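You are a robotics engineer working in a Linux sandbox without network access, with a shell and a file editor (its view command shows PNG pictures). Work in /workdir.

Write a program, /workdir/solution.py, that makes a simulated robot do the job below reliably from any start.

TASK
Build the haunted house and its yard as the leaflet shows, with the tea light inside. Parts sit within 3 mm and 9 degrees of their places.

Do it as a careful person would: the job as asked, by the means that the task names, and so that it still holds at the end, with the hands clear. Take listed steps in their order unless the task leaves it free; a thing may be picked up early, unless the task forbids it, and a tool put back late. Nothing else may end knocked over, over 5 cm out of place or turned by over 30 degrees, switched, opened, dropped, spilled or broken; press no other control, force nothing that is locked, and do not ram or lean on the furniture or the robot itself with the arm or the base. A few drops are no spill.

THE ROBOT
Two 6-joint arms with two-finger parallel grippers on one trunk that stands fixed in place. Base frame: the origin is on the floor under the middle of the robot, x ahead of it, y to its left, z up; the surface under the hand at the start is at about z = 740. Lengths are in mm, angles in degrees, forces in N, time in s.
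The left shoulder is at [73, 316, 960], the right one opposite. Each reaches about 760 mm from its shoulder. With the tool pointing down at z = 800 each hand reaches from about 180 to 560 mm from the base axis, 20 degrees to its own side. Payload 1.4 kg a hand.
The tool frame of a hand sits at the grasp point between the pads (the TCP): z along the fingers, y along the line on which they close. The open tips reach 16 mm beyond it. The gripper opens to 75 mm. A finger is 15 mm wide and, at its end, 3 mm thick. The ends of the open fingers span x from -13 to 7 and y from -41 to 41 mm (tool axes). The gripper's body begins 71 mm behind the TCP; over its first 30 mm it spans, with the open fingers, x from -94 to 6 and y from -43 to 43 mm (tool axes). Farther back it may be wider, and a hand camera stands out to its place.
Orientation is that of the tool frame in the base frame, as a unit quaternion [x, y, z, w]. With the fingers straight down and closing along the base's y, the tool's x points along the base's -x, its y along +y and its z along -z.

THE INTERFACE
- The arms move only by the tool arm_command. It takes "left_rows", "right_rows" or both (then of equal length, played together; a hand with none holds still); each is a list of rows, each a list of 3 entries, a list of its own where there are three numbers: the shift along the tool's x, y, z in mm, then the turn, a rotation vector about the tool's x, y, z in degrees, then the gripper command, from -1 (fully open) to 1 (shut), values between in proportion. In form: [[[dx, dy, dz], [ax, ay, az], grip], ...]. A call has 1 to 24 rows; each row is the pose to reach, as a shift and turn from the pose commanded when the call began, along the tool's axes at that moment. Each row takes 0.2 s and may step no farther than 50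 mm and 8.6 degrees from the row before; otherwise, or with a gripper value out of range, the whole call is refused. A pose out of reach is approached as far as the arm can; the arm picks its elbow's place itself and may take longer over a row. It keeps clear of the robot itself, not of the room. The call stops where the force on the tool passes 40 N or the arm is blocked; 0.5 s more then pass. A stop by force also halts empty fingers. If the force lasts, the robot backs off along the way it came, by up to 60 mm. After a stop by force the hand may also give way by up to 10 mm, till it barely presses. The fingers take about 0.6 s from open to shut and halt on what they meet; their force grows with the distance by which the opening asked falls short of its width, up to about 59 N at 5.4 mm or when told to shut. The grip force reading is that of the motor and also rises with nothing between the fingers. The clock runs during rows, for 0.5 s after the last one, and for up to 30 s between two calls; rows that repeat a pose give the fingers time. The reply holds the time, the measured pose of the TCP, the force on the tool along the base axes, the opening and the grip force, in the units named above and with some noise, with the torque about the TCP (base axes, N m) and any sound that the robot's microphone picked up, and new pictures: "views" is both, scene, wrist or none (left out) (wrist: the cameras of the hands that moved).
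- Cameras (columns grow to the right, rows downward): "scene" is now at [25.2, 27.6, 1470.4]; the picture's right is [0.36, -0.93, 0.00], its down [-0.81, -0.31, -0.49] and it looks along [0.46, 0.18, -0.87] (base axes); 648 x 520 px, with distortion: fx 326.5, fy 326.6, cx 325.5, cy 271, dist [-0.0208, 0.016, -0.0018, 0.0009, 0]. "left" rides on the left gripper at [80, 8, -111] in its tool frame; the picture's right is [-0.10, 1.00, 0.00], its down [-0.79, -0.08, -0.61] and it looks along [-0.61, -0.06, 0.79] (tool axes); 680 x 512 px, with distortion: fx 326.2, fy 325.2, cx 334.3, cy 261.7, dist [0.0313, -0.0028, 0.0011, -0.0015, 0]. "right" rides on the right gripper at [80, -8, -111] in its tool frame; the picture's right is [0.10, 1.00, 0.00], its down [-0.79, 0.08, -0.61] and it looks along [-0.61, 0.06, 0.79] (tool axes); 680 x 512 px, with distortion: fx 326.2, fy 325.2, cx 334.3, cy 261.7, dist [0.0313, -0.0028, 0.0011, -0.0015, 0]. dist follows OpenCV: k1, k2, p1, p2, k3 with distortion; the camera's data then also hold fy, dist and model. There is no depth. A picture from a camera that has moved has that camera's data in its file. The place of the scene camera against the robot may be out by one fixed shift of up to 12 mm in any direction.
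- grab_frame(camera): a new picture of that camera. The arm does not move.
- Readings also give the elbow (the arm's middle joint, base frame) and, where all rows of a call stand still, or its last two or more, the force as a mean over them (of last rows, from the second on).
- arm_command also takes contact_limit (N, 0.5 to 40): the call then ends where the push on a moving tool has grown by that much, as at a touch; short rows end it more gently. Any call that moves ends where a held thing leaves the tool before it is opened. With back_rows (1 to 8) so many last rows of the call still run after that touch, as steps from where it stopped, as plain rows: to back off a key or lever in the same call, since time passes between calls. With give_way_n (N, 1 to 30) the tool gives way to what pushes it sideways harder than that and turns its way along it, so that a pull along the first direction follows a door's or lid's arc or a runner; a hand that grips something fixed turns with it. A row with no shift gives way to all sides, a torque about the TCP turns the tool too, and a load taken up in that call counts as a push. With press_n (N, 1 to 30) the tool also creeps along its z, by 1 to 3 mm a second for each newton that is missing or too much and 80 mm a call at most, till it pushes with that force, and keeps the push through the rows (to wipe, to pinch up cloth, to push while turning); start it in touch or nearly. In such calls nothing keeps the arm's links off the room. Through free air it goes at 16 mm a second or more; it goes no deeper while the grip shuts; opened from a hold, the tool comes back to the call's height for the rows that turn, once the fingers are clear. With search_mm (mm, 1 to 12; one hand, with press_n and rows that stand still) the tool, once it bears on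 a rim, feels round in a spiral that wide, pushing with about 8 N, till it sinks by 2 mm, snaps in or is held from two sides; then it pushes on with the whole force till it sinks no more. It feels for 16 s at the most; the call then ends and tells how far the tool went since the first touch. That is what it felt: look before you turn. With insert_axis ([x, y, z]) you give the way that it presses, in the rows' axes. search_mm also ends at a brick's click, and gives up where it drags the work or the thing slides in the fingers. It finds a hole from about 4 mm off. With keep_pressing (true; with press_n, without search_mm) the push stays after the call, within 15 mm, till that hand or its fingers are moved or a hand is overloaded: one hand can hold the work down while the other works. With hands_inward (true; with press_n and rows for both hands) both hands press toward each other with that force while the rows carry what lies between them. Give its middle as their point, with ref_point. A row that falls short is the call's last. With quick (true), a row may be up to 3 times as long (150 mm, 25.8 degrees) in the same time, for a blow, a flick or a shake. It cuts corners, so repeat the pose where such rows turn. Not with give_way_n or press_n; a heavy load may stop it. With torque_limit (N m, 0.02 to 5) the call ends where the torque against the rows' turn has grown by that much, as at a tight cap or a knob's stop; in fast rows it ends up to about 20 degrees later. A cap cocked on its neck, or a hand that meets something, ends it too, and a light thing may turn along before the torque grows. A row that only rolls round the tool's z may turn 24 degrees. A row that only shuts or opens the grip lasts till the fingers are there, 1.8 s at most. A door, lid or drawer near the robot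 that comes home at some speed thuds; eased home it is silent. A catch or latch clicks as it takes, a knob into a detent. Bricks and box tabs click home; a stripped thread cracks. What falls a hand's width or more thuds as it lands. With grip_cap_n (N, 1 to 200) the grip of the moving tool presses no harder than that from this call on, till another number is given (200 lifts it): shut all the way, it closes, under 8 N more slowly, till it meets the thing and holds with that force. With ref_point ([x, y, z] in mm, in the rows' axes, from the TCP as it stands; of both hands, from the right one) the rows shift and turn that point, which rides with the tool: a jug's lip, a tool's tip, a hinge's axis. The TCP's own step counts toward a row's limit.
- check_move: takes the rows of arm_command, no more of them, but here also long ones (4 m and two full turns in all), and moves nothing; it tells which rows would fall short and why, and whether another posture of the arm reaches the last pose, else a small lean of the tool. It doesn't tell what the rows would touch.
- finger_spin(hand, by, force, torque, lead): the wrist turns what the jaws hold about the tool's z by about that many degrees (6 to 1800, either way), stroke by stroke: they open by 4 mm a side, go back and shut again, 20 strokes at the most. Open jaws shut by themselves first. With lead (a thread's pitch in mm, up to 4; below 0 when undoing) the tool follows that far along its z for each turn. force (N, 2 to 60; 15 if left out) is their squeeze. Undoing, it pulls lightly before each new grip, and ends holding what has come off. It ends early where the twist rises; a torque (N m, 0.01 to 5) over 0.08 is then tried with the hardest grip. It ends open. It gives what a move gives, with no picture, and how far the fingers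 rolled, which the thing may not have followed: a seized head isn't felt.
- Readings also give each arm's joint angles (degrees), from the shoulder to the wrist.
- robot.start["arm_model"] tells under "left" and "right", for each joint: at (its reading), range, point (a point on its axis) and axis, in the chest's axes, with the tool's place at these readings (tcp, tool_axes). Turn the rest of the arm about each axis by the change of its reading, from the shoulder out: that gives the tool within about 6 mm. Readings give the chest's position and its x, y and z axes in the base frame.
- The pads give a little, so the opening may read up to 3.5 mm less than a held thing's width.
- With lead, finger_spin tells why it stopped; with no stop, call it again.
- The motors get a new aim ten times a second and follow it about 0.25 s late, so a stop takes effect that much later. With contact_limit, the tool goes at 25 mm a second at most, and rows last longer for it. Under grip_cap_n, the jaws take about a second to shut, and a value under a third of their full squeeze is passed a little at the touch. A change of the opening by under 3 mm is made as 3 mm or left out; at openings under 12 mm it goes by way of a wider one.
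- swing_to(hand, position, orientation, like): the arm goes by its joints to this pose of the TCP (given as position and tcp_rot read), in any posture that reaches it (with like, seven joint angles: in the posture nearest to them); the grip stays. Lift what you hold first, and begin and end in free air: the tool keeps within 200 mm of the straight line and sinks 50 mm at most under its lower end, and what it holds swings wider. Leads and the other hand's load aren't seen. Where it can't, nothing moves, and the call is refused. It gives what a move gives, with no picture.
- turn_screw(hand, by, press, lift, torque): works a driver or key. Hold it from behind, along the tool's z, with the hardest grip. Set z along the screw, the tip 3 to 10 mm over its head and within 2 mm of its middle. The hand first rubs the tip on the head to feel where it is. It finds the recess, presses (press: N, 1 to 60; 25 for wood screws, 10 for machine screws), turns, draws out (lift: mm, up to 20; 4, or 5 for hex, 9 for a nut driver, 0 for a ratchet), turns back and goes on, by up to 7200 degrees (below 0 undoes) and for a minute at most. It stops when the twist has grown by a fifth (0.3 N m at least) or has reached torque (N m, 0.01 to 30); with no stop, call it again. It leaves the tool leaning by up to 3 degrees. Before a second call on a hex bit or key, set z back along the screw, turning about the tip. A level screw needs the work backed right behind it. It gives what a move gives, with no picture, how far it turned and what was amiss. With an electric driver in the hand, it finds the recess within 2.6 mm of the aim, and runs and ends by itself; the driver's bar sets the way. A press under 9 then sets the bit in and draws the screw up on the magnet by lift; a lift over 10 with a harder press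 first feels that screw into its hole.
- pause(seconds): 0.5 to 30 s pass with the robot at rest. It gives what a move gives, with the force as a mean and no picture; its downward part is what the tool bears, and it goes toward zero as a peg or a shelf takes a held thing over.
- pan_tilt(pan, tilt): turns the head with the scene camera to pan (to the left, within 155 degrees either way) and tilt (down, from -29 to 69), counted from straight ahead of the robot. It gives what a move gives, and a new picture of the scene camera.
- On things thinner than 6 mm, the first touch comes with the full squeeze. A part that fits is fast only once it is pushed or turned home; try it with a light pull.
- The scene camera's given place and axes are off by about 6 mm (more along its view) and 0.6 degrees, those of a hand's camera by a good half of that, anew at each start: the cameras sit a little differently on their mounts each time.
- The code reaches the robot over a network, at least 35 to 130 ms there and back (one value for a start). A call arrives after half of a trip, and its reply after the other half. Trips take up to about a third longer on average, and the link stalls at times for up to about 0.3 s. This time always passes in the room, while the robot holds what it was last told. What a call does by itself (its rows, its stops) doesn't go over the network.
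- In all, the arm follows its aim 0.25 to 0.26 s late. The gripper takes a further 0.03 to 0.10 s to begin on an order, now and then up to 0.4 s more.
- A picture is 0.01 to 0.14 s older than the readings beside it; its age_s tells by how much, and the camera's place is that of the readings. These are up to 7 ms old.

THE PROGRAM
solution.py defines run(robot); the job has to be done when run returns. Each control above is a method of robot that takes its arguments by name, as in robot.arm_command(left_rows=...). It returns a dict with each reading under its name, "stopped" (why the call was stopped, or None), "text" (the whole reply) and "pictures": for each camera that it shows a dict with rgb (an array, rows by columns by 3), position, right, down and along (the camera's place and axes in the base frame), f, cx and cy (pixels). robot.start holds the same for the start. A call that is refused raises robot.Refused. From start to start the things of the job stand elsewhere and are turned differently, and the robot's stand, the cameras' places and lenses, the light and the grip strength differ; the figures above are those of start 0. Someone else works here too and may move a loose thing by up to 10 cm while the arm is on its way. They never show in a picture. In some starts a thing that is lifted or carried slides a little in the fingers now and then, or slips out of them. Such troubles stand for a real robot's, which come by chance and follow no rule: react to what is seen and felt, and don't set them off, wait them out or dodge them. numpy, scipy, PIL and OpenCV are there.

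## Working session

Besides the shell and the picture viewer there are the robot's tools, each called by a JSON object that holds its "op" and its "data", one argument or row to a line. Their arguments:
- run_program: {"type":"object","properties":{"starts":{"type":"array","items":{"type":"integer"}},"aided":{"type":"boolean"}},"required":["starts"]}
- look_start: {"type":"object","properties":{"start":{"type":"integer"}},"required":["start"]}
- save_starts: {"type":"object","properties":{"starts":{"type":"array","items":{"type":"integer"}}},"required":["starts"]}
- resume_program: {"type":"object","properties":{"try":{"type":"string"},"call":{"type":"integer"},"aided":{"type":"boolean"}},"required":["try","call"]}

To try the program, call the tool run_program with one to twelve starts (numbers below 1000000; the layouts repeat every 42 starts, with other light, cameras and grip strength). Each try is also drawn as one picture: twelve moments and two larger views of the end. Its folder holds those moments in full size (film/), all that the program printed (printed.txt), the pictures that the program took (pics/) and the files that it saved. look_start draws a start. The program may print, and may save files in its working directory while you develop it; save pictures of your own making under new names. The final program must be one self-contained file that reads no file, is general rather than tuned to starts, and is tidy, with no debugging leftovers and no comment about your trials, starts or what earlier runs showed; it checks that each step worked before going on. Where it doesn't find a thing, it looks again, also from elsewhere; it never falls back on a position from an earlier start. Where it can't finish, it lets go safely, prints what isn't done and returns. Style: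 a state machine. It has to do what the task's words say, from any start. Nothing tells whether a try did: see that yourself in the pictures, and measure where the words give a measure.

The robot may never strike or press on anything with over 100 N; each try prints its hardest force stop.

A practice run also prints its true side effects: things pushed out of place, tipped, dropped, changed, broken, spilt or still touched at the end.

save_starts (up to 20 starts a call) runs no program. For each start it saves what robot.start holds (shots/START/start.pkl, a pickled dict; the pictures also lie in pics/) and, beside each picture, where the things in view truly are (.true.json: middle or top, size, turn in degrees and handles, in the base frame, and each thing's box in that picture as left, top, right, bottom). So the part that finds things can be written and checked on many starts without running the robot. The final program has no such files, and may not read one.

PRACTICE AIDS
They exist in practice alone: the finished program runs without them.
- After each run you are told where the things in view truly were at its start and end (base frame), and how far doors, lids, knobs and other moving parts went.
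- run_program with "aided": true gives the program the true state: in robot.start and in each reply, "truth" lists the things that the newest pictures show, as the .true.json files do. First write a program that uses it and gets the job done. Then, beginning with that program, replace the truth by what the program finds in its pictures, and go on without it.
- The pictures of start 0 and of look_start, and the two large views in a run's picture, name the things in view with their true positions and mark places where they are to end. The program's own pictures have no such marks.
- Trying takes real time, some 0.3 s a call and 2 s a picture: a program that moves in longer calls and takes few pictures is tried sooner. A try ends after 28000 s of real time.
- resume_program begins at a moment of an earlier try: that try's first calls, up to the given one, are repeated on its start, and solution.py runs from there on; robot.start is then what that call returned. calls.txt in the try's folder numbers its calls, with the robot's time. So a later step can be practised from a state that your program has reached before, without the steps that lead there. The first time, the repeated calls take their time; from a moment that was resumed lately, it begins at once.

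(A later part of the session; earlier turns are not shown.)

```bash
cd /workdir/dev; cat src/70_skills.py
```

```text
# --------------------------------------------------------------------------
# Skills: taking hold, measuring what is held, fitting it, letting go
# --------------------------------------------------------------------------

IN_FINGERS = np.array([0.7, 0.2, 0.7, 0.3, 0.7, 0.3])  # doubt about a held piece, in the tool's axes
SLIPS = np.array([1.0, 0, 1.0, 0, 1.5, 0])  # how it may slide there
SEATED, LAID = [0.3, 0.3, 0.15, 0.6, 0.2, 0.4], [1.5, 1.5, 0.3, 0.3, 0.3, 1.5]
NUDGED = np.array([1.0, 1.0, 0, 0, 0, 0.5])
FLEX, PAD_GIVE = [0.1, 0.15, 0.2, 0.6, 0.6, 0.5], [0.5, 0.3, 0.5, 1.0, 0.7, 0.7]  # under a push, unseen by the motors
LANDING = np.array([0, -2.0])  # where a leading edge is set down: along its joint, and across it toward the far wall
SLIP_ON_SLOPE, SUNK = 2.4, -1.5  # how far it slips downhill as it lands; how deep it is once it has hooked in
SOFT_GRIP, FULL_GRIP, MOST_STALLS = 25, 200, 8


def rubbing(phase, force):
    """A sideways force that goes round a figure of eight once while the phase goes from 0 to 1."""
    return force * np.array([0.6 * math.sin(4 * math.pi * phase), math.sin(2 * math.pi * phase), 0])


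class Hand:
    """One hand at work on one thing."""

    def __init__(self, finder, side, name, grasp):
        self.finder, self.belief, self.arms, self.eyes = finder, finder.belief, finder.arms, finder.eyes
        self.side, self.name, self.grasp = side, name, grasp
        self.watched_from = []  # the directions from which the other hand has looked at the held piece

    def holds(self):
        return self.belief.things[self.name].parent == self.side

    def grips(self):
        return abs(self.belief.arms[self.side].opening + 1 - self.grasp.width) < 1.8 + 0.07 * self.grasp.width

    def check_grip(self):
        if not self.grips():
            raise Trouble(f"the {self.name} is not between the fingers")

    def tool_for(self, pose):
        """Where the tool is when the held piece is at this pose."""
        return pose @ inv(self.belief.local(self.name))

    def ways_out(self, tool, lean):
        """The ways from a grasp to free air that are in reach, each with its cost: along the fingers, then up."""
        room, opening = Room(self.belief), (1 - self.arms.grips[self.side]) * FULL_OPENING / 2
        for back, up in itertools.product((0, 18, BACK_OFF, 45, 60, 85), (0, 25, 50, 80, 110)):
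            corner = tool @ shift(z=-back) @ lean
            way = [corner, shift(z=up) @ corner]
            spare = slack(self.belief.postures(self.side, np.array([drawn_in(self.side, pose, 3) for pose in way]))).min()
            if back + up > 30 and spare > 0:
                passed = np.array(between(tool, corner, 12) + between(*way, 12))
                free = room.clearance(self.side, passed, opening, alone=True)
                merit = min(free[-1], 18) + 5 * min(free.min(), 4) + 6 * min(spare, 2.5)
                yield math.hypot(back, up) / 8 + 1.2 * up / 50 - merit, way

    def way_out(self, tool):
        """The best of them; the hand leans on its way only if the arm is at its limits."""
        for leans in ([np.eye(4)], *([turn(axis, way * angle) for axis in (0, 1) for way in (1, -1)] for angle in (4, 9))):
            ways = [way for lean in leans for way in self.ways_out(tool, lean)]
            if ways:
                return min(ways, key=lambda entry: entry[0])[1]
        raise NoRoute(f"no way to or from the {self.name}")

    @property
    def carrier(self):
        """The board that the thing stands in, or the loose thing itself."""
        return self.belief.things[self.name].parent or self.name

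    def sight(self):
        """Find the thing and its board in the hand's own picture; gives the carrier's fit."""
        picture = self.eyes.take(self.side)
        self.eyes.fingers(picture)
        if self.carrier in LOOSE:
            self.finder.boards_in(picture)
        fit = self.eyes.find(picture, self.carrier, LOOSE_MOVES if self.carrier in LOOSE else BOARD_MOVES)
        if fit and self.carrier != self.name:
            self.eyes.find(picture, self.name)
        return fit

    def take_hold(self, lean):
        def grip():
            return self.belief.pose(self.name) @ turn(0, lean) @ self.grasp.pose

        self.arms.set_opening(self.side, jaw_gap(self.grasp, True))
        planned = grip()
        corner, start = self.way_out(planned)
        self.arms.go(self.side, start, [corner, planned])
        if not self.sight():
            raise Missing(self.carrier)
        if gap(planned, grip())[0] > 12:
            raise Trouble(f"the {self.name} has moved")
        planned, corner = grip(), grip() @ inv(planned) @ corner
        self.arms.slide(self.side, corner, planned)
        fit = self.sight()
        if fit is not None and fit.share < 0.25 or gap(planned, grip())[0] > 9:
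            self.arms.slide(self.side, corner, start)
            raise Missing(self.carrier)
        self.arms.settle(self.side, grip(), (2.0, 0.9, 2.0))
        if gap(self.belief.pose(self.side), grip())[0] > 10:
            self.arms.slide(self.side, corner, start)
            raise Trouble(f"the hand is held up at the {self.name}")
        self.arms.jaws(self.side, 0, grip_cap_n=SOFT_GRIP if self.name == "tea light" else FULL_GRIP)
        self.check_grip()

    def attach(self):
        """The pads have centred the piece and set it square between them."""
        off = untwist(inv(self.belief.pose(self.side)) @ self.belief.pose(self.name) @ self.grasp.pose)
        self.belief.put(self.name, self.side, twist(off * (1, 0, 1, 0, 1, 0)) @ inv(self.grasp.pose), [0] * 6)
        self.belief.loosen(self.name, IN_FINGERS, self.grasp.pose)

    def board_stays(self, board):
        fit = self.eyes.thing(self.eyes.take(self.side), board)
        return fit is None or fit.share > 0.45

    def draw_out(self, spot, depth):
        """Lift the piece straight out of its joint, rocking it if it binds. Tells whether it came; else it is put back."""
        start, piece = self.belief.pose(self.side), self.belief.pose(self.name)
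        up = (self.belief.pose(spot.board) @ spot.place)[:3, 2] if spot.board else np.array([0, 0, 1.0])

        def rise(height):
            self.arms.slide(self.side, shift(*height * up) @ start, step=6)
            self.check_grip()
            return (self.belief.pose(self.side) - start)[:3, 3] @ up

        for sideways in (0, 0.8, 1.5):
            if sideways:
                self.arms.play(self.side, [self.arms.bearing(
                    self.side, shift(*part * depth * up) @ start, piece[:3, :3] @ rubbing(2 * part, sideways) + 1.5 * up,
                    piece[:3, 3]) for part in np.linspace(0, 1, 24)])
            short = depth + HOVER - rise(depth + HOVER)
            doubtful = spot.joint == "slot" and depth > 5 and short > 1.5
            if spot.joint == "flat" or short < 5.3 and (not doubtful or self.board_stays(spot.board)):
                return True
            if rise(0) > 4.5:  # it had come out, and now stands on the board
                rise(depth + HOVER)
                return True
        return False

    def get_clear(self, spot):
        """Lift the piece off a joint, if it is still at it."""
        if spot.board:
            x, y, z = (inv(self.belief.pose(spot.board) @ spot.place) @ self.belief.pose(self.name))[:3, 3]
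            if math.hypot(x, y) < 15 and z < spot.stroke + 6:
                self.draw_out(spot, spot.stroke - z)

    def set_down(self):
        """Lower the piece onto whatever is under it, and let go."""
        tools = np.array([shift(z=-depth) @ self.belief.pose(self.side) for depth in range(0, 400, 4)])
        self.arms.slide(self.side, tools[np.argmax(Room(self.belief).clearance(self.side, tools) < 2)])
        self.let_go()
        self.belief.attach(self.name, None, LAID)
        self.withdraw()

    def let_go(self):
        self.arms.relax(self.side)
        self.arms.jaws(self.side, jaw_gap(self.grasp, False), grip_cap_n=FULL_GRIP)

    def withdraw(self):
        self.arms.slide(self.side, *self.way_out(self.belief.pose(self.side)), step=12)

    def leave(self, spot, pose):
        """Let go of the piece, which sits at a spot, and draw the hand back."""
        self.let_go()
        if spot.joint == "flat":
            pose = self.belief.pose(self.name)
            self.belief.put(self.name, None, flat(*pose[:2, 3], TOP, heading(pose)), LAID)
        else:
            self.belief.put(self.name, spot.board, pose, SEATED)
        self.withdraw()

    def drag(self, board, goal):
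        """Slide a board over the table."""
        here, riders = self.belief.pose(board), Room(self.belief).lying_on(board)
        hold, pull = inv(here) @ self.belief.pose(self.side), unit(goal[:3, 3] - here[:3, 3])
        force = (2.0 if board == "base" else 4.0) * pull + (0, 0, 0.7)
        self.arms.play(self.side, [self.arms.bearing(self.side, pose @ hold, force, pose[:3, 3])
                                   for pose in [here] + between(here, goal, 10, 2.5)])
        self.let_go()
        moved = self.belief.pose(self.side) @ inv(hold)
        self.belief.put(board, None, flat(*moved[:2, 3], TOP, heading(moved)), [2.5, 2.5, 0.1, 0.05, 0.05, 1.5])
        for name in riders:
            self.belief.put(name, None, self.belief.pose(board) @ inv(here) @ self.belief.pose(name), LOOSE_MOVES)
        self.withdraw()


class Fitting:
    """A held piece is fitted at a spot, watched by the other hand's camera."""

    def __init__(self, hand, spot, pose, manner):
        self.hand, self.spot, self.pose, self.manner = hand, spot, pose, manner
        self.belief, self.arms, self.eyes = hand.belief, hand.arms, hand.eyes
        self.side, self.name, self.watcher = hand.side, hand.name, None
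        self.edge, self.draw, self.lean = hooking(spot.joint, manner) if manner else (np.zeros(3), 1, 0.0)
        self.aim = (LANDING + (SLIP_ON_SLOPE * pose[2, 0], 0)) * bool(manner)

    def seat(self):
        """Where the piece is to end; a cross-lap follows the pieces that it goes onto."""
        belief, mouth, offset = self.belief, self.pose @ shift(z=self.spot.stroke), np.zeros(3)
        for mate in self.spot.mates:
            moved = inv(mouth) @ belief.local(mate) @ inv(belief.things[mate].nominal) @ mouth
            offset[:2] += np.clip(moved[:2, 3], -2.5, 2.5) / len(self.spot.mates)
        if self.name == "bat":  # a push on the ridge's outer end would lever it up
            offset[1] += 0.8 * self.pose[1, 1]
        return belief.pose(self.spot.board) @ self.pose @ shift(*offset)

    def state(self):
        """The piece's offsets and turns from its seat."""
        return untwist(inv(self.seat()) @ self.belief.pose(self.name))

    def tool(self, relative):
        return self.hand.tool_for(self.seat() @ relative)

    def leaning(self, along, across, height, lean=90.0):
        """The piece's pose with its leading edge so far from the joint's mouth."""
        return shift(z=self.spot.stroke) @ leaning(self.edge, np.clip(self.lean, -lean, lean), (along, across * self.draw, height))

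    def leading(self, state):
        """How far the leading edge is from the joint's mouth."""
        return (apply(twist(state), [self.edge])[0] - self.edge - (0, 0, self.spot.stroke)) * (1, self.draw, 1)

    def engaged(self):
        """Whether the piece is so deep in a cross-lap that it might take its mates along if it were drawn out."""
        state = self.state()
        return self.spot.joint == "lap" and state[2] < self.spot.stroke / 2 - 3 and norm(state[:2]) < 9

    def push(self, relative, press, sideways=(0, 0, 0), point=(0, 0, 0), way=(0, 0, 0)):
        """The command that holds the piece at a pose and has it push; on a slope, it presses more downward than inward."""
        seat = self.seat()
        force = seat[:3, :3] @ sideways - press * unit(seat[:3, 2] + (0, 0, 1))
        return self.arms.bearing(self.side, self.tool(relative), force, apply(seat @ relative, [point])[0], seat[:3, :3] @ way)

    def bear(self, across, press, pull, way):
        """The command under which the leading edge, so far across from where it is, presses and pulls on its way."""
        axes = self.seat()[:3, :3] * (1, self.draw, 1)
        move = shift(*across * axes[:, 1])
        return self.arms.bearing(self.side, move @ self.belief.pose(self.side), axes @ (0, pull, -press),
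                                 apply(move @ self.belief.pose(self.name), [self.edge])[0], axes @ way)

    def arrive(self):
        self.arms.go(self.side, self.tool(self.leaning(*self.aim, HOVER)), [self.tool(np.eye(4))])
        self.hand.check_grip()

    def post_watcher(self):
        """The other hand goes where it sees the piece's face and the board from a new side, clear of all that is to come."""
        def direction(tool):
            return unit((tool @ camera_mount(other))[:3, 3] - middle)

        other, piece, seated = OTHER[self.side], self.belief.pose(self.name), self.tool(np.eye(4))
        busy = np.array([self.belief.pose(self.side), seated, seated @ shift(z=-60), shift(z=70) @ seated])
        middle = apply(np.array([piece, self.seat()]), SKINS[kind_of(self.name)]).mean((0, 1))
        views = self.eyes.best_views(other, middle, [self.name, self.name, self.spot.board], (160, 360),
                                     facing=None if self.name in LOOSE else piece[:3, 1])
        views.sort(key=lambda view: any(direction(view) @ old > 0.96 for old in self.hand.watched_from))
        self.watcher = None
        for view in views[:8]:
            if Room(self.belief).suppose(other, view).from_other_arm(self.side, busy).min() > 10:
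                try:
                    self.arms.travel(other, self.arms.posture_for(other, view))
                    self.watcher = other
                    self.hand.watched_from.append(direction(view))
                    return
                except NoRoute:
                    continue

    def look(self):
        """Pictures of the piece and its joint; tells by how many cameras the board and the piece were seen."""
        seen = Counter()
        for camera in filter(None, (self.watcher, self.side)):
            picture = self.eyes.take(camera)
            slips = 6 * SLIPS if camera == self.watcher or self.name in ROOFS else None
            seen["board"] += bool(self.eyes.find(picture, self.spot.board, BOARD_MOVES))
            for mate in self.spot.mates:
                self.eyes.find(picture, mate)
            seen[camera] += bool(self.eyes.find(picture, self.name, slips, self.hand.grasp.pose))
        return seen

    def measure(self, from_elsewhere):
        """Make sure of where the piece sits in the fingers and where its joint is."""
        self.belief.loosen(self.name, SLIPS, self.hand.grasp.pose)
        self.belief.loosen(self.spot.board, NUDGED)
        for attempt in range(3):
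            if attempt or from_elsewhere or self.watcher is None:
                self.post_watcher()
            seen = self.look()
            if seen["board"] and (seen[self.watcher] or seen[self.side] and (attempt or self.name in LOOSE)):
                return
        if not seen["board"]:
            raise Missing(self.spot.board)

    def glance(self):
        """The state as the cameras show it while the piece is pressed, and arm and pads have given a little."""
        belief, board = self.belief, self.spot.board
        pictures = [self.eyes.take(camera) for camera in (self.watcher, self.side) if camera]
        belief.loosen(board, 0.7 * NUDGED)
        for picture in pictures[:-1]:
            self.eyes.find(picture, board, BOARD_MOVES)
        unstrained = belief.x.copy(), belief.P.copy()
        belief.loosen((self.side, "wobble"), FLEX)
        belief.loosen(self.name, PAD_GIVE, self.hand.grasp.pose)
        self.eyes.find(pictures[-1], board)
        for picture in pictures:
            self.eyes.find(picture, self.name, 6 * SLIPS if picture.camera == self.watcher else None, self.hand.grasp.pose)
        state = self.state()
        belief.x, belief.P = unstrained
        return state

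    def hover(self, relative, tolerance):
        self.arms.slide(self.side, self.tool(relative))
        self.arms.settle(self.side, self.tool(relative), tolerance, self.belief.local(self.name) @ shift(*self.edge), 3)

    def follow(self, *legs):
        """Go through commands, each reached in its number of rows. They may lie beyond the arm's reach."""
        aims = [self.arms.aims[self.side]]
        for aim, rows in legs:
            aims += ramp(aims[-1], aim, rows)
        with suppress(NoRoute):
            self.arms.play(self.side, aims[1:])
        self.hand.check_grip()

    def wiggle(self, relative, press, sideways):
        """Press, and rub round."""
        self.follow(*((self.push(relative @ turn(2, 0.9 * math.cos(6 * math.pi * phase)), press, rubbing(phase, sideways)), 1)
                      for phase in np.linspace(0, 1, 13)))

    def sweep(self, height, first):
        """Slide the piece's foot to and fro across its slot, under a light press."""
        self.follow(*((self.push(shift(0, way, height), press, (0, 1.7 * way, 0), way=(0, 3 * way, -1)), rows)
                      for way, press, rows in ((0, 1.3, 2), (first, 1.3, 5), (-first, 1.3, 9), (0, self.press, 4))))

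    def land(self):
        """Set the leading edge down in the joint's mouth; gives its height. If it misses, lift it and aim off."""
        dipped = -0.6 if self.spot.joint == "slot" else SUNK
        for highest in (1.5, 1.5, 2.5, 2.5):
            self.hover(self.leaning(*self.aim, 3.5), (1.3, 1.3, 2.0))
            self.arms.slide(self.side, self.tool(self.leaning(*self.aim, -2.7)), step=2.5)
            along, across, height = self.leading(self.glance())
            landed = abs(along) < 1.45 and -3.7 < across < -0.3 and height < highest
            if landed or height < dipped and abs(along) < 2.0 and across < 1.2:
                return height
            lag = self.leading(self.state())[:2] - self.aim
            self.aim = np.clip(self.aim - 0.75 * ((along, across) - LANDING - 0.4 * lag), LANDING - 4.5, LANDING + 4.5)
        return None

    def hook(self, height):
        """Draw the leading edge, lightly pressed, against the joint's far wall; tells whether it has caught there."""
        down, onward = (0, 0, -3), (0, 3, 1.5)
        for pull in (1.2, 2.0, 2.8):
            if height < SUNK:
                break
            before, drawn = self.leading(self.state())[2], self.bear(2.5, 1.1, pull, onward)
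            self.follow((self.bear(0, 1.2, 0, down), 2), (drawn, 4), (drawn, 1), (self.bear(2.5, 2.6, pull / 2, down), 3))
            along, across, height = (0, 0, -3) if self.leading(self.state())[2] < before - 2.2 else self.leading(self.glance())
            if abs(along) > 2.7 or across > 3:
                return False
            if self.spot.joint == "slot" and across > -1.1:  # a slot is too narrow for a leaning edge to sink far
                return across < 1.5
        return height < SUNK

    def right(self):
        """Turn the piece upright about its leading edge."""
        pull = np.array([0, 1.3 * self.draw, 0])
        self.follow((self.push(self.leaning(0, 0.3, -2.5), 2.2, pull, self.edge), 2),
                    (self.push(self.leaning(0, 0.3, -4, 3.0), 2.7, pull / 2, self.edge), 6), (self.push(np.eye(4), self.press), 4))

    def lower(self):
        """Lower the piece in short steps; where it is held up, centre it anew, or rub it in."""
        stroke, stalls = self.spot.stroke, 0
        if not self.engaged():
            self.hover(shift(z=stroke + 4), (0.9, 0.7, 2.5))
        while self.state()[2] > 1.5:
            wanted = max(self.state()[2] - 9, -2.0)
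            self.arms.slide(self.side, self.tool(shift(z=wanted)), step=5)
            self.hand.check_grip()
            _, across, height = self.state()[:3]
            if height < 1.5 or height < wanted + 3.5 and abs(across) < 3.2:
                continue
            stalls, (_, across, seen) = stalls + 1, self.glance()[:3]
            if seen < 1.6 or stalls > MOST_STALLS:
                return seen < 1.6
            if self.name in GABLES and seen < TAB + 2.5 and stalls % 2:
                self.sweep(height, -math.copysign(1, across))
            elif seen < stroke - 4 and (seen < TAB + 2.5 and abs(across) < 2.5 or stalls % 3 == 0):
                self.wiggle(shift(z=height), self.press, 0.3 * self.press + 0.35 * min(stalls, 4))
            else:
                eased = shift(z=height + np.clip(abs(across), 3, 6))
                self.hover(eased, 9.0)
                self.belief.loosen(self.spot.board, NUDGED)
                self.look()
                self.hover(eased, (0.6, 0.6, 2.5))
        return True

    @property
    def press(self):
        return 1.5 if self.name == "bat" else 2.8

    def press_home(self):
        """Rub the piece down till it is seen to be home."""
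        highest, widest = {"recess": (5.5, 4.0), "flat": (3.0, 8.0)}.get(self.spot.joint, (1.6, 3.0))
        for sideways in (0.4, 0.6, 0):
            seen = self.glance()
            missed = self.manner and seen[2] > self.spot.stroke - 1 and (self.spot.joint != "slot" or norm(seen[:2]) > 1.8)
            if seen[2] < highest or not sideways or missed:
                return seen[2] < highest and norm(seen[:2]) < widest
            self.wiggle(np.eye(4), self.press, sideways * self.press)

    def insert(self):
        """Tells whether the piece went home."""
        if self.spot.joint == "flat":
            self.arms.slide(self.side, self.tool(np.eye(4)), step=5)
            self.follow((self.push(np.eye(4), self.press), 4))
        elif self.manner:
            height = self.land()
            if height is None or not self.hook(height):
                return False
            self.right()
        elif not self.lower():
            return False
        return self.press_home()

    def back_out(self):
        """Take the piece off its joint, upright and centred so that it does not bind; tells whether it came.

        Deep in a cross-lap it is only eased.
        """
        height = self.state()[2]
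        if self.engaged():
            self.arms.slide(self.side, self.tool(shift(z=height + 2)))
            return True
        if height < self.spot.stroke - 2.5:
            self.arms.slide(self.side, self.tool(shift(z=height)))
        if not self.hand.draw_out(self.spot, max(self.spot.stroke - self.state()[2], -9)):
            return False
        self.arms.slide(self.side, self.tool(self.leaning(*self.aim, HOVER)))
        return True
```

```bash
cd /workdir/dev; cat src/10_geometry.py src/45_eyes.py src/50_moving.py
```

```text
"""Builds the haunted house and its yard from the kit, in the leaflet's order, with the tea light inside.

The pieces' outlines are fitted to the pictures; one Kalman filter learns from these fits where the things
are and how the arms' readings err. One hand takes each piece and leads it into its joint, while the other
hand's camera watches. `Job`, at the end of the file, is the state machine.
"""

import copy
import itertools
import math
from collections import Counter
from contextlib import suppress
from dataclasses import dataclass, replace
from enum import Enum, auto
from functools import cached_property, lru_cache

import cv2
import numpy as np
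from scipy.sparse.csgraph import dijkstra
from scipy.spatial import ConvexHull
from scipy.spatial.transform import Rotation

# --------------------------------------------------------------------------
# Poses (4 x 4 matrices; mm and degrees)
# --------------------------------------------------------------------------


def turn(axis, degrees):
    """Turn about a coordinate axis; an array of angles gives an array of poses."""
    angle = np.radians(degrees)
    i, j = (axis + 1) % 3, (axis + 2) % 3
    T = np.zeros(np.shape(angle) + (4, 4))
    T[..., axis, axis] = T[..., 3, 3] = 1
    T[..., i, i] = T[..., j, j] = np.cos(angle)
    T[..., j, i] = np.sin(angle)
    T[..., i, j] = -T[..., j, i]
    return T


def shift(x=0.0, y=0.0, z=0.0):
    T = np.eye(4)
    T[:3, 3] = x, y, z
    return T


def twist(v):
    """Pose from a shift and a rotation vector (six numbers, or rows of six)."""
    v = np.asarray(v, float)
    T = np.zeros(v.shape[:-1] + (4, 4))
    if v.ndim == 1:
        T[:3, :3] = cv2.Rodrigues(np.radians(v[3:]))[0]
    else:
        T[:, :3, :3] = Rotation.from_rotvec(v[:, 3:], degrees=True).as_matrix()
    T[..., :3, 3] = v[..., :3]
    T[..., 3, 3] = 1
    return T


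def untwist(T):
    vector = Rotation.from_matrix(T[..., :3, :3]).as_rotvec(degrees=True)
    return np.concatenate([T[..., :3, 3], vector], -1)


inv = np.linalg.inv


def apply(T, points):
    """Points (n, 3) moved by a pose, or by each of an array of poses."""
    return np.asarray(points, float) @ np.swapaxes(T[..., :3, :3], -1, -2) + T[..., None, :3, 3]


def norm(v):
    return np.linalg.norm(v, axis=-1)


def unit(v):
    return v / np.maximum(norm(v), 1e-9)[..., None]


def gap(A, B):
    """Distance and angle between two poses."""
    d = untwist(inv(A) @ B)
    return norm(d[..., :3]), norm(d[..., 3:])


def heading(T):
    return math.degrees(math.atan2(T[1, 0], T[0, 0]))


def tilt_of(T):
    return math.degrees(math.acos(min(1.0, T[2, 2])))


def flat(x, y, z, yaw):
    return shift(x, y, z) @ turn(2, yaw)


# --------------------------------------------------------------------------
# The robot
# --------------------------------------------------------------------------

SIDE = {"left": 1.0, "right": -1.0}
OTHER = {"left": "right", "right": "left"}
SHOULDER = np.array([60.0, 300.0, 960.0])
SHOULDER_OUT, UPPER_ARM, FOREARM, ELBOW_OUT, WRIST = 20.0, 264.0, 245.0, 60.0, 73.7
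HAND = np.array([44.1, 0.0, 166.5])
JOINT_RANGE = np.array([[-148, 173], [-88, 118], [2, 175], [-88, 88], [2, 178], [-118, 118.0]])
FULL_OPENING = 75.0
DOWN = turn(1, 180)


def links(hand, q):
    """Frames of the six joints and of the tool, for one posture or rows of them."""
    s, q = SIDE[hand], np.asarray(q, float)
    steps = (shift(*SHOULDER * (1, s, 1)) @ turn(2, -s * q[..., 0]),
             shift(x=SHOULDER_OUT) @ turn(1, q[..., 1]),
             shift(z=UPPER_ARM) @ turn(1, q[..., 2]),
             shift(-ELBOW_OUT, 0, FOREARM) @ turn(1, q[..., 3]),
             shift(z=WRIST) @ turn(0, s * (90 - q[..., 4])),
             turn(2, -s * q[..., 5]),
             shift(*HAND))
    frames = [steps[0]]
    for step in steps[1:]:
        frames.append(frames[-1] @ step)
    return frames


def forward(hand, q):
    return links(hand, q)[-1]


def backward(hand, T):
    """Joint angles for a tool pose or an array of them; NaN where it is too far."""
    s = SIDE[hand]
    wrist = T[..., :3, 3] - T[..., :3, 0] * HAND[0] - T[..., :3, 2] * HAND[2] - SHOULDER * (1, s, 1)
    azimuth = np.arctan2(wrist[..., 1], wrist[..., 0])
    cos, sin = np.cos(azimuth), np.sin(azimuth)
    sideways = cos[..., None] * T[..., 1, :3] - sin[..., None] * T[..., 0, :3]
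    pitch = np.arctan2(cos * T[..., 0, 2] + sin * T[..., 1, 2], T[..., 2, 2]) % (2 * math.pi)
    lean, roll = np.arcsin(np.clip(-sideways[..., 2], -1, 1)), np.arctan2(sideways[..., 0], sideways[..., 1])
    out = np.hypot(wrist[..., 0], wrist[..., 1]) - SHOULDER_OUT - WRIST * np.sin(pitch)
    up = wrist[..., 2] - WRIST * np.cos(pitch)
    fore = math.hypot(FOREARM, ELBOW_OUT)
    cosine = (out**2 + up**2 - UPPER_ARM**2 - fore**2) / (2 * UPPER_ARM * fore)
    bend = np.arccos(np.where(abs(cosine) <= 1, cosine, np.nan))
    shoulder = np.arctan2(out, up) - np.arctan2(fore * np.sin(bend), UPPER_ARM + fore * cosine)
    elbow = bend + math.atan2(ELBOW_OUT, FOREARM)
    return np.degrees(np.stack([-s * azimuth, shoulder, elbow, pitch - shoulder - elbow, math.pi / 2 - s * lean, -s * roll], -1))


def drawn_in(hand, T, distance):
    """A tool pose, shifted toward the shoulder."""
    return shift(*distance * unit(SHOULDER * (1, SIDE[hand], 1) - apply(T, [-HAND])[0])) @ T


def posture_of(hand, T):
    """Joint angles for a pose that the arm has taken, even at its very limit."""
    return next(q for q in (backward(hand, drawn_in(hand, T, short)) for short in range(0, 200, 2)) if not np.isnan(q).any())


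def slack(q):
    """Degrees left to the nearest joint stop, or half the millimetres to a stretched arm; negative out of reach."""
    room = np.minimum(q - JOINT_RANGE[:, 0], JOINT_RANGE[:, 1] - q).min(-1)
    bend = q[..., 2] - math.degrees(math.atan2(ELBOW_OUT, FOREARM))
    return np.nan_to_num(np.minimum(room, (0.0196 * bend * abs(bend) - 1) / 2), nan=-90.0)


def hand_weight_torques(hand, q):
    """About the four joints that the hand's weight bends."""
    frames = links(hand, q)
    middle = apply(frames[-1], [(-35, 0, -110)])[..., 0, :]
    axes = [frames[j][..., :3, 1] for j in (1, 2, 3)] + [-SIDE[hand] * frames[4][..., :3, 0]]
    return np.stack([(axis * np.cross(middle - frames[j + 1][..., :3, 3], (0, 0, -0.012))).sum(-1)
                     for j, axis in enumerate(axes)], -1)


def camera_mount(hand):
    return shift(80.4, 7.9 * SIDE[hand], -111.3) @ turn(2, 90 + 5.6 * SIDE[hand]) @ turn(0, -37.76)


class Eyes:
    def __init__(self, robot, belief, rng):
        self.robot, self.belief, self.rng = robot, belief, rng
        self.lenses = {camera: Lens(data) for camera, data in robot.start["pictures"].items()}

    def take(self, camera):
        return Picture(camera, self.robot.grab_frame(camera=camera)["pictures"][camera])

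    def match(self, picture, edges, relation, least_share, floor=None):
        """Fit edges to a picture; None if they are not in view."""
        T, H, prior = self.belief.predict(relation)
        if len(edges) < 12 or edges.in_picture(picture, T)[2].sum() < 8:
            return None
        fit = fine_fit(picture, edges, T, prior, coarse_fit(picture, edges, T, prior, self.rng))
        fit.found, fit.lesson = fit.share > least_share and fit.surprise < 60, (relation, H, prior)
        if floor is not None:
            gained = inv(fit.covariance) - inv(prior)
            fit.covariance = inv(inv(prior) + gained @ inv(np.eye(6) + np.diag(np.square(floor)) @ gained))
        return fit

    def accept(self, fit):
        if fit:
            self.belief.learn(*fit.lesson, fit.pose, fit.covariance)
        return fit

    def fingers(self, picture):
        hand = picture.camera
        return self.accept(self.match(picture, finger_edges(self.belief.arms[hand].opening),
                                      lambda x: inv(self.belief.mount(hand, x)), 0.5))

    def thing(self, picture, name, without=None, least_share=0.5):
        """Fit a thing, with the pieces that stand in it, where it is believed to be."""
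        belief, room = self.belief, Room(self.belief)
        view = belief.camera(picture)
        names = [name] + [child for child in belief.children(name) if child != without]
        edges = Edges.join([room.edges_seen(part, view, picture.camera, picture).moved(
            inv(room.poses[name]) @ room.poses[part]) for part in names])
        fit = self.match(picture, edges, lambda x: inv(belief.camera(picture, x)) @ belief.pose(name, x),
                         least_share, [0.4] * 3 + [0.15] * 3 if len(names) > 1 else None)
        if fit and name in LOOSE:
            fit.found = all(gap(view @ fit.pose, room.poses[other])[0] > 30 for other in LOOSE if other != name)
        return fit

    def find(self, picture, name, moves=None, frame=np.eye(4), without=None):
        """Learn where a thing is. If it fits poorly, it is also sought as far round as it may have moved."""
        fit = self.thing(picture, name, without)
        if fit is not None and moves is not None and (fit.share < 0.75 or fit.surprise > 25):
            before = self.belief.P.copy()
            self.belief.loosen(name, moves, frame)
            wider = self.thing(picture, name, without)
            sure = wider and (name in BOARDS or wider.share > 0.68 and wider.amount > 25)
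            if sure and wider.share > fit.share + (0.1 if fit.surprise < 25 else -0.03):
                return self.accept(wider)
            self.belief.P = before
        return self.accept(fit)

    def likely_poses(self, picture, name, area, level, yaws, count, apart):
        """The upright poses within an area that fit a picture best, judged coarsely."""
        belief = self.belief
        view, middle = belief.camera(picture), np.mean(area, 0)
        parts = [(name, np.eye(4))] + [(child, belief.local(child)) for child in belief.children(name)]
        blur = 8 if kind_of(name) in ("base", "rack") else 4
        step = 0.65 * blur * norm(view[:3, 3] - (*middle, level)) / picture.focal[0]
        spots = np.array([shift(x, y, level) for x in np.arange(area[0][0], area[1][0], step)
                          for y in np.arange(area[0][1], area[1][1], step)])
        poses, scores = [], []
        for yaw in yaws:
            eye = inv(flat(*middle, level, yaw)) @ view
            edges = Edges.join([facing_edges(SHAPES[kind_of(part)], (inv(local) @ eye)[:3, 3]).moved(local)
                                for part, local in parts])
            poses.append(spots @ turn(2, yaw))
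            scores.append(edge_scores(picture, edges, inv(view) @ poses[-1], blur, 20 * blur))
        poses, scores, best = np.concatenate(poses), np.concatenate(scores), []
        for _ in range(count):
            best.append(poses[scores.argmax()])
            scores[norm(poses[:, :2, 3] - best[-1][:2, 3]) < apart] = -9
        return best

    def choose(self, picture, name, poses, spread, least_share=0.5, trust=lambda pose: 1.0):
        """Put a thing at the one of several poses where it fits the picture best; gives that fit."""
        belief, rated = self.belief, []
        before = belief.things[name].parent, belief.local(name), spread
        for pose in poses:
            belief.put(name, None, pose, spread)
            fit = self.thing(picture, name, least_share=least_share)
            if fit:
                rated.append((fit.share**2 * min(fit.amount, 30) * trust(belief.camera(picture) @ fit.pose), fit, pose))
        if not rated:
            belief.put(name, *before)
            return None
        _, fit, pose = max(rated, key=lambda entry: entry[0])
        belief.put(name, None, pose, np.multiply(spread, (10, 10, 1, 1, 1, 5)))
        fit.lesson = (fit.lesson[0], *belief.predict(fit.lesson[0])[1:])
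        return self.accept(fit)

    def viewpoints(self, hand, target, distances, count=5000, elevations=(12, 90)):
        """Reachable tool poses from which the hand's camera has a point in its clear field."""
        rng, mount = self.rng, camera_mount(hand)
        rise = np.degrees(np.arcsin(rng.uniform(*np.sin(np.radians(elevations)), count)))
        views = (shift(*target) @ turn(2, rng.uniform(0, 360, count)) @ turn(0, 90 + rise)
                 @ twist(np.outer(-rng.uniform(*distances, count), np.eye(6)[2]))
                 @ turn(2, rng.uniform(0, 360, count)) @ turn(0, -rng.uniform(8, 20, count)))
        tools = views @ inv(mount)
        postures = self.belief.postures(hand, tools)
        good = slack(postures) > 7
        return tools[good], views[good], postures[good]

    def best_views(self, hand, target, names, distances, elevations=(12, 90), facing=None, alone=False):
        """Free tool poses that show the named things, the most telling first."""
        room = Room(self.belief)
        tools, views, postures = self.viewpoints(hand, target, distances, elevations=elevations)
        effort = norm((postures - room.postures[hand]) * (1, 1, 1, 0.5, 0.5, 0.3)) / 100
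        aslant = 0 if facing is None else 1 - abs(unit(views[:, :3, 3] - target) @ facing)
        order = np.argsort(0.5 * effort + 2 * aslant + self.rng.uniform(0, 1, len(tools)))
        free = []
        for batch in np.array_split(order[:600], 12):
            if len(free) < 24 and len(batch):
                free += list(batch[room.clearance(hand, tools[batch], alone=alone, rough=True) > 20])
        rated = []
        for i in free[:24]:
            room.suppose(hand, tools[i])
            gain = sum(self.gain(room, name, views[i], hand) for name in names)
            rated.append((gain - effort[i], i))
        return [tools[i] for _, i in sorted(rated, reverse=True)]

    def gain(self, room, name, view, camera):
        """How much a picture would tell about where a thing is."""
        lens, T = self.lenses[camera], inv(view) @ room.poses[name]
        edges = room.edges_seen(name, view, camera, lens)
        if len(edges) < 12:
            return -5.0
        _, normals, weights = edges.in_picture(lens, T)
        J = np.einsum("ni,nia->na", normals, pixel_jacobian(lens, edges, T))
        J *= np.maximum(self.belief.spread(name), [0.3] * 3 + [0.1] * 3)
        return np.linalg.slogdet(np.eye(6) + (J.T * weights) @ J / (0.35 + weights.sum() / 300))[1] / 2
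# --------------------------------------------------------------------------
# Moving the arms
# --------------------------------------------------------------------------

STICTION = np.array([0.09, 0.42, 0.22, 0.2, 0.1, 0.3])  # how far each joint trails its command while it moves
STIFFNESS = np.array([80, 80, 80, 12, 10, 10]) * 1000 * math.pi / 180  # N mm per degree


class Trouble(Exception):
    """A step did not go as it should."""


class NoRoute(Trouble):
    """An arm cannot get there; it has touched nothing."""


def between(A, B, step=49.0, turn_step=8.4):
    """Poses on the straight way from A to B, without A."""
    d = untwist(inv(A) @ B)
    count = max(1, math.ceil(norm(d[:3]) / step), math.ceil(norm(d[3:]) / turn_step))
    return ramp(A, B, count)


def lead(move):
    """What the joints' commands must be ahead by, against their friction, for a move of the joints."""
    return STICTION * np.clip(move / 0.08, -1, 1)


def ramp(A, B, count):
    return list(A @ twist(np.arange(1, count + 1)[:, None] / count * untwist(inv(A) @ B)))


class Arms:
    def __init__(self, robot, belief, rng):
        self.robot, self.belief, self.rng = robot, belief, rng
        belief.read(robot.start)
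        self.aims = {hand: arm.reading for hand, arm in belief.arms.items()}
        self.grips = {hand: -1.0 for hand in SIDE}

    def play(self, hand, aims, **options):
        """Lead a hand through poses given as the arm reads them."""
        aims = [pose for A, B in zip([self.aims[hand], *aims], aims) for pose in between(A, B)]
        for first in range(0, len(aims), 24):
            some = aims[first:first + 24]
            steps = untwist(inv(self.aims[hand]) @ np.array(some))
            rows = [[step[:3].tolist(), step[3:].tolist(), self.grips[hand]] for step in steps]
            reply = self.robot.arm_command(**{hand + "_rows": rows}, **options)
            self.belief.read(reply)
            short = next((reply[key] for key in reply if "reach" in key), None)
            self.aims[hand] = self.belief.arms[hand].reading if short or reply["stopped"] else some[-1]
            if short:
                raise NoRoute(f"the {hand} arm fell short: {short}")
            if reply["stopped"]:
                raise Trouble(f"the {hand} arm stopped: {reply['stopped']}")

    def set_opening(self, hand, opening):
        """The jaws go to this opening with the hand's next move."""
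        self.grips[hand] = 1 - 2 * opening / FULL_OPENING

    def jaws(self, hand, opening, **options):
        self.set_opening(hand, opening)
        self.play(hand, [self.aims[hand]] * 2, **options)

    def posture_for(self, hand, goal):
        """The posture for a true tool pose, or for one a little short of it."""
        for short in (0, 2, 4):
            posture = self.belief.posture(hand, drawn_in(hand, goal, short))
            if slack(posture) > -1:
                return posture
        raise NoRoute(f"a pose is out of the {hand} arm's reach")

    def travel(self, hand, posture, insist=False, step=45.0):
        """Go to a posture round all obstacles; if it insists, also by a narrow way."""
        room = Room(self.belief)
        room.openings[hand] = max(room.openings[hand], (1 - self.grips[hand]) * FULL_OPENING / 2)
        route = room.route(hand, posture, self.rng) or insist and room.route(hand, posture, self.rng, 4.0)
        if not route:
            raise NoRoute(f"no free way for the {hand} arm")
        aims, last = [], posture_of(hand, self.aims[hand])
        for q in route:
            fine = forward(hand, last + np.linspace(0, 1, 41)[:, None] * (q - last))
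            distances, angles = gap(fine[:-1], fine[1:])
            along = np.r_[0, np.cumsum(np.maximum(distances / step, angles / 7.5))]
            parts = np.interp(np.linspace(0, along[-1], math.ceil(along[-1]) + 2)[1:], along, np.linspace(0, 1, 41))
            aims += list(forward(hand, last + parts[:, None] * (q - last)))
            aims.append(aims[-1])
            last = q
        self.play(hand, aims)

    def park(self, hand, posture=PARKED):
        if abs(self.belief.arms[hand].joints - posture).max() > 3:
            self.travel(hand, posture, posture is PARKED)

    def park_both(self):
        """One arm may be in the other's way, so each gets a second turn."""
        for hand in SIDE:
            with suppress(NoRoute):
                self.park(hand)
        for hand in SIDE:
            self.park(hand)

    def go(self, hand, goal, then=()):
        """Travel to a true tool pose. The other arm makes way for it, and for the poses that follow."""
        posture, other = self.posture_for(hand, goal), OTHER[hand]
        for aside in (self.belief.arms[other].joints, HOME, PARKED):
            room = Room(self.belief).suppose(other, self.belief.tools(other, aside))
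            if aside is PARKED or room.from_other_arm(hand, np.array([goal, *then])).min() > 22:
                try:
                    self.park(other, aside)
                    return self.travel(hand, posture, aside is PARKED)
                except NoRoute:
                    if aside is PARKED:
                        raise

    def slide(self, hand, *goals, step=15.0):
        """Go straight to each of some true tool poses."""
        aims, last = [], posture_of(hand, self.belief.arms[hand].reading)
        for goal in goals:
            wanted = self.posture_for(hand, goal)
            start, end = forward(hand, np.array([last, wanted]) + lead(wanted - last))
            aims += [start] + between(start, end, step, 3.0)
            last = wanted
        self.play(hand, aims)

    def settle(self, hand, goal, tolerance, frame=np.eye(4), tries=4):
        """Correct the tool's pose until a frame that rides on it is where it should be."""
        for _ in range(tries):
            if (abs(untwist(inv(goal @ frame) @ self.belief.pose(hand) @ frame)[:3]) < tolerance).all():
                return
            self.slide(hand, goal)

    def bearing(self, hand, goal, force, point, way=(0, 0, 0)):
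        """The command under which the tool, at a true pose and about to move a short way, exerts a force at a point."""
        wanted = self.posture_for(hand, goal)
        moved = apply(forward(hand, wanted + np.vstack([np.zeros(6), 0.01 * np.eye(6)])), apply(inv(goal), [point]))[:, 0]
        torques = (moved[1:] - moved[0]) @ force / math.radians(0.01)
        return forward(hand, wanted + lead(self.posture_for(hand, shift(*way) @ goal) - wanted) + torques / STIFFNESS)

    def relax(self, hand):
        """Stop pushing, and stay where the arm is."""
        self.play(hand, ramp(self.aims[hand], self.belief.arms[hand].reading, 2))
```

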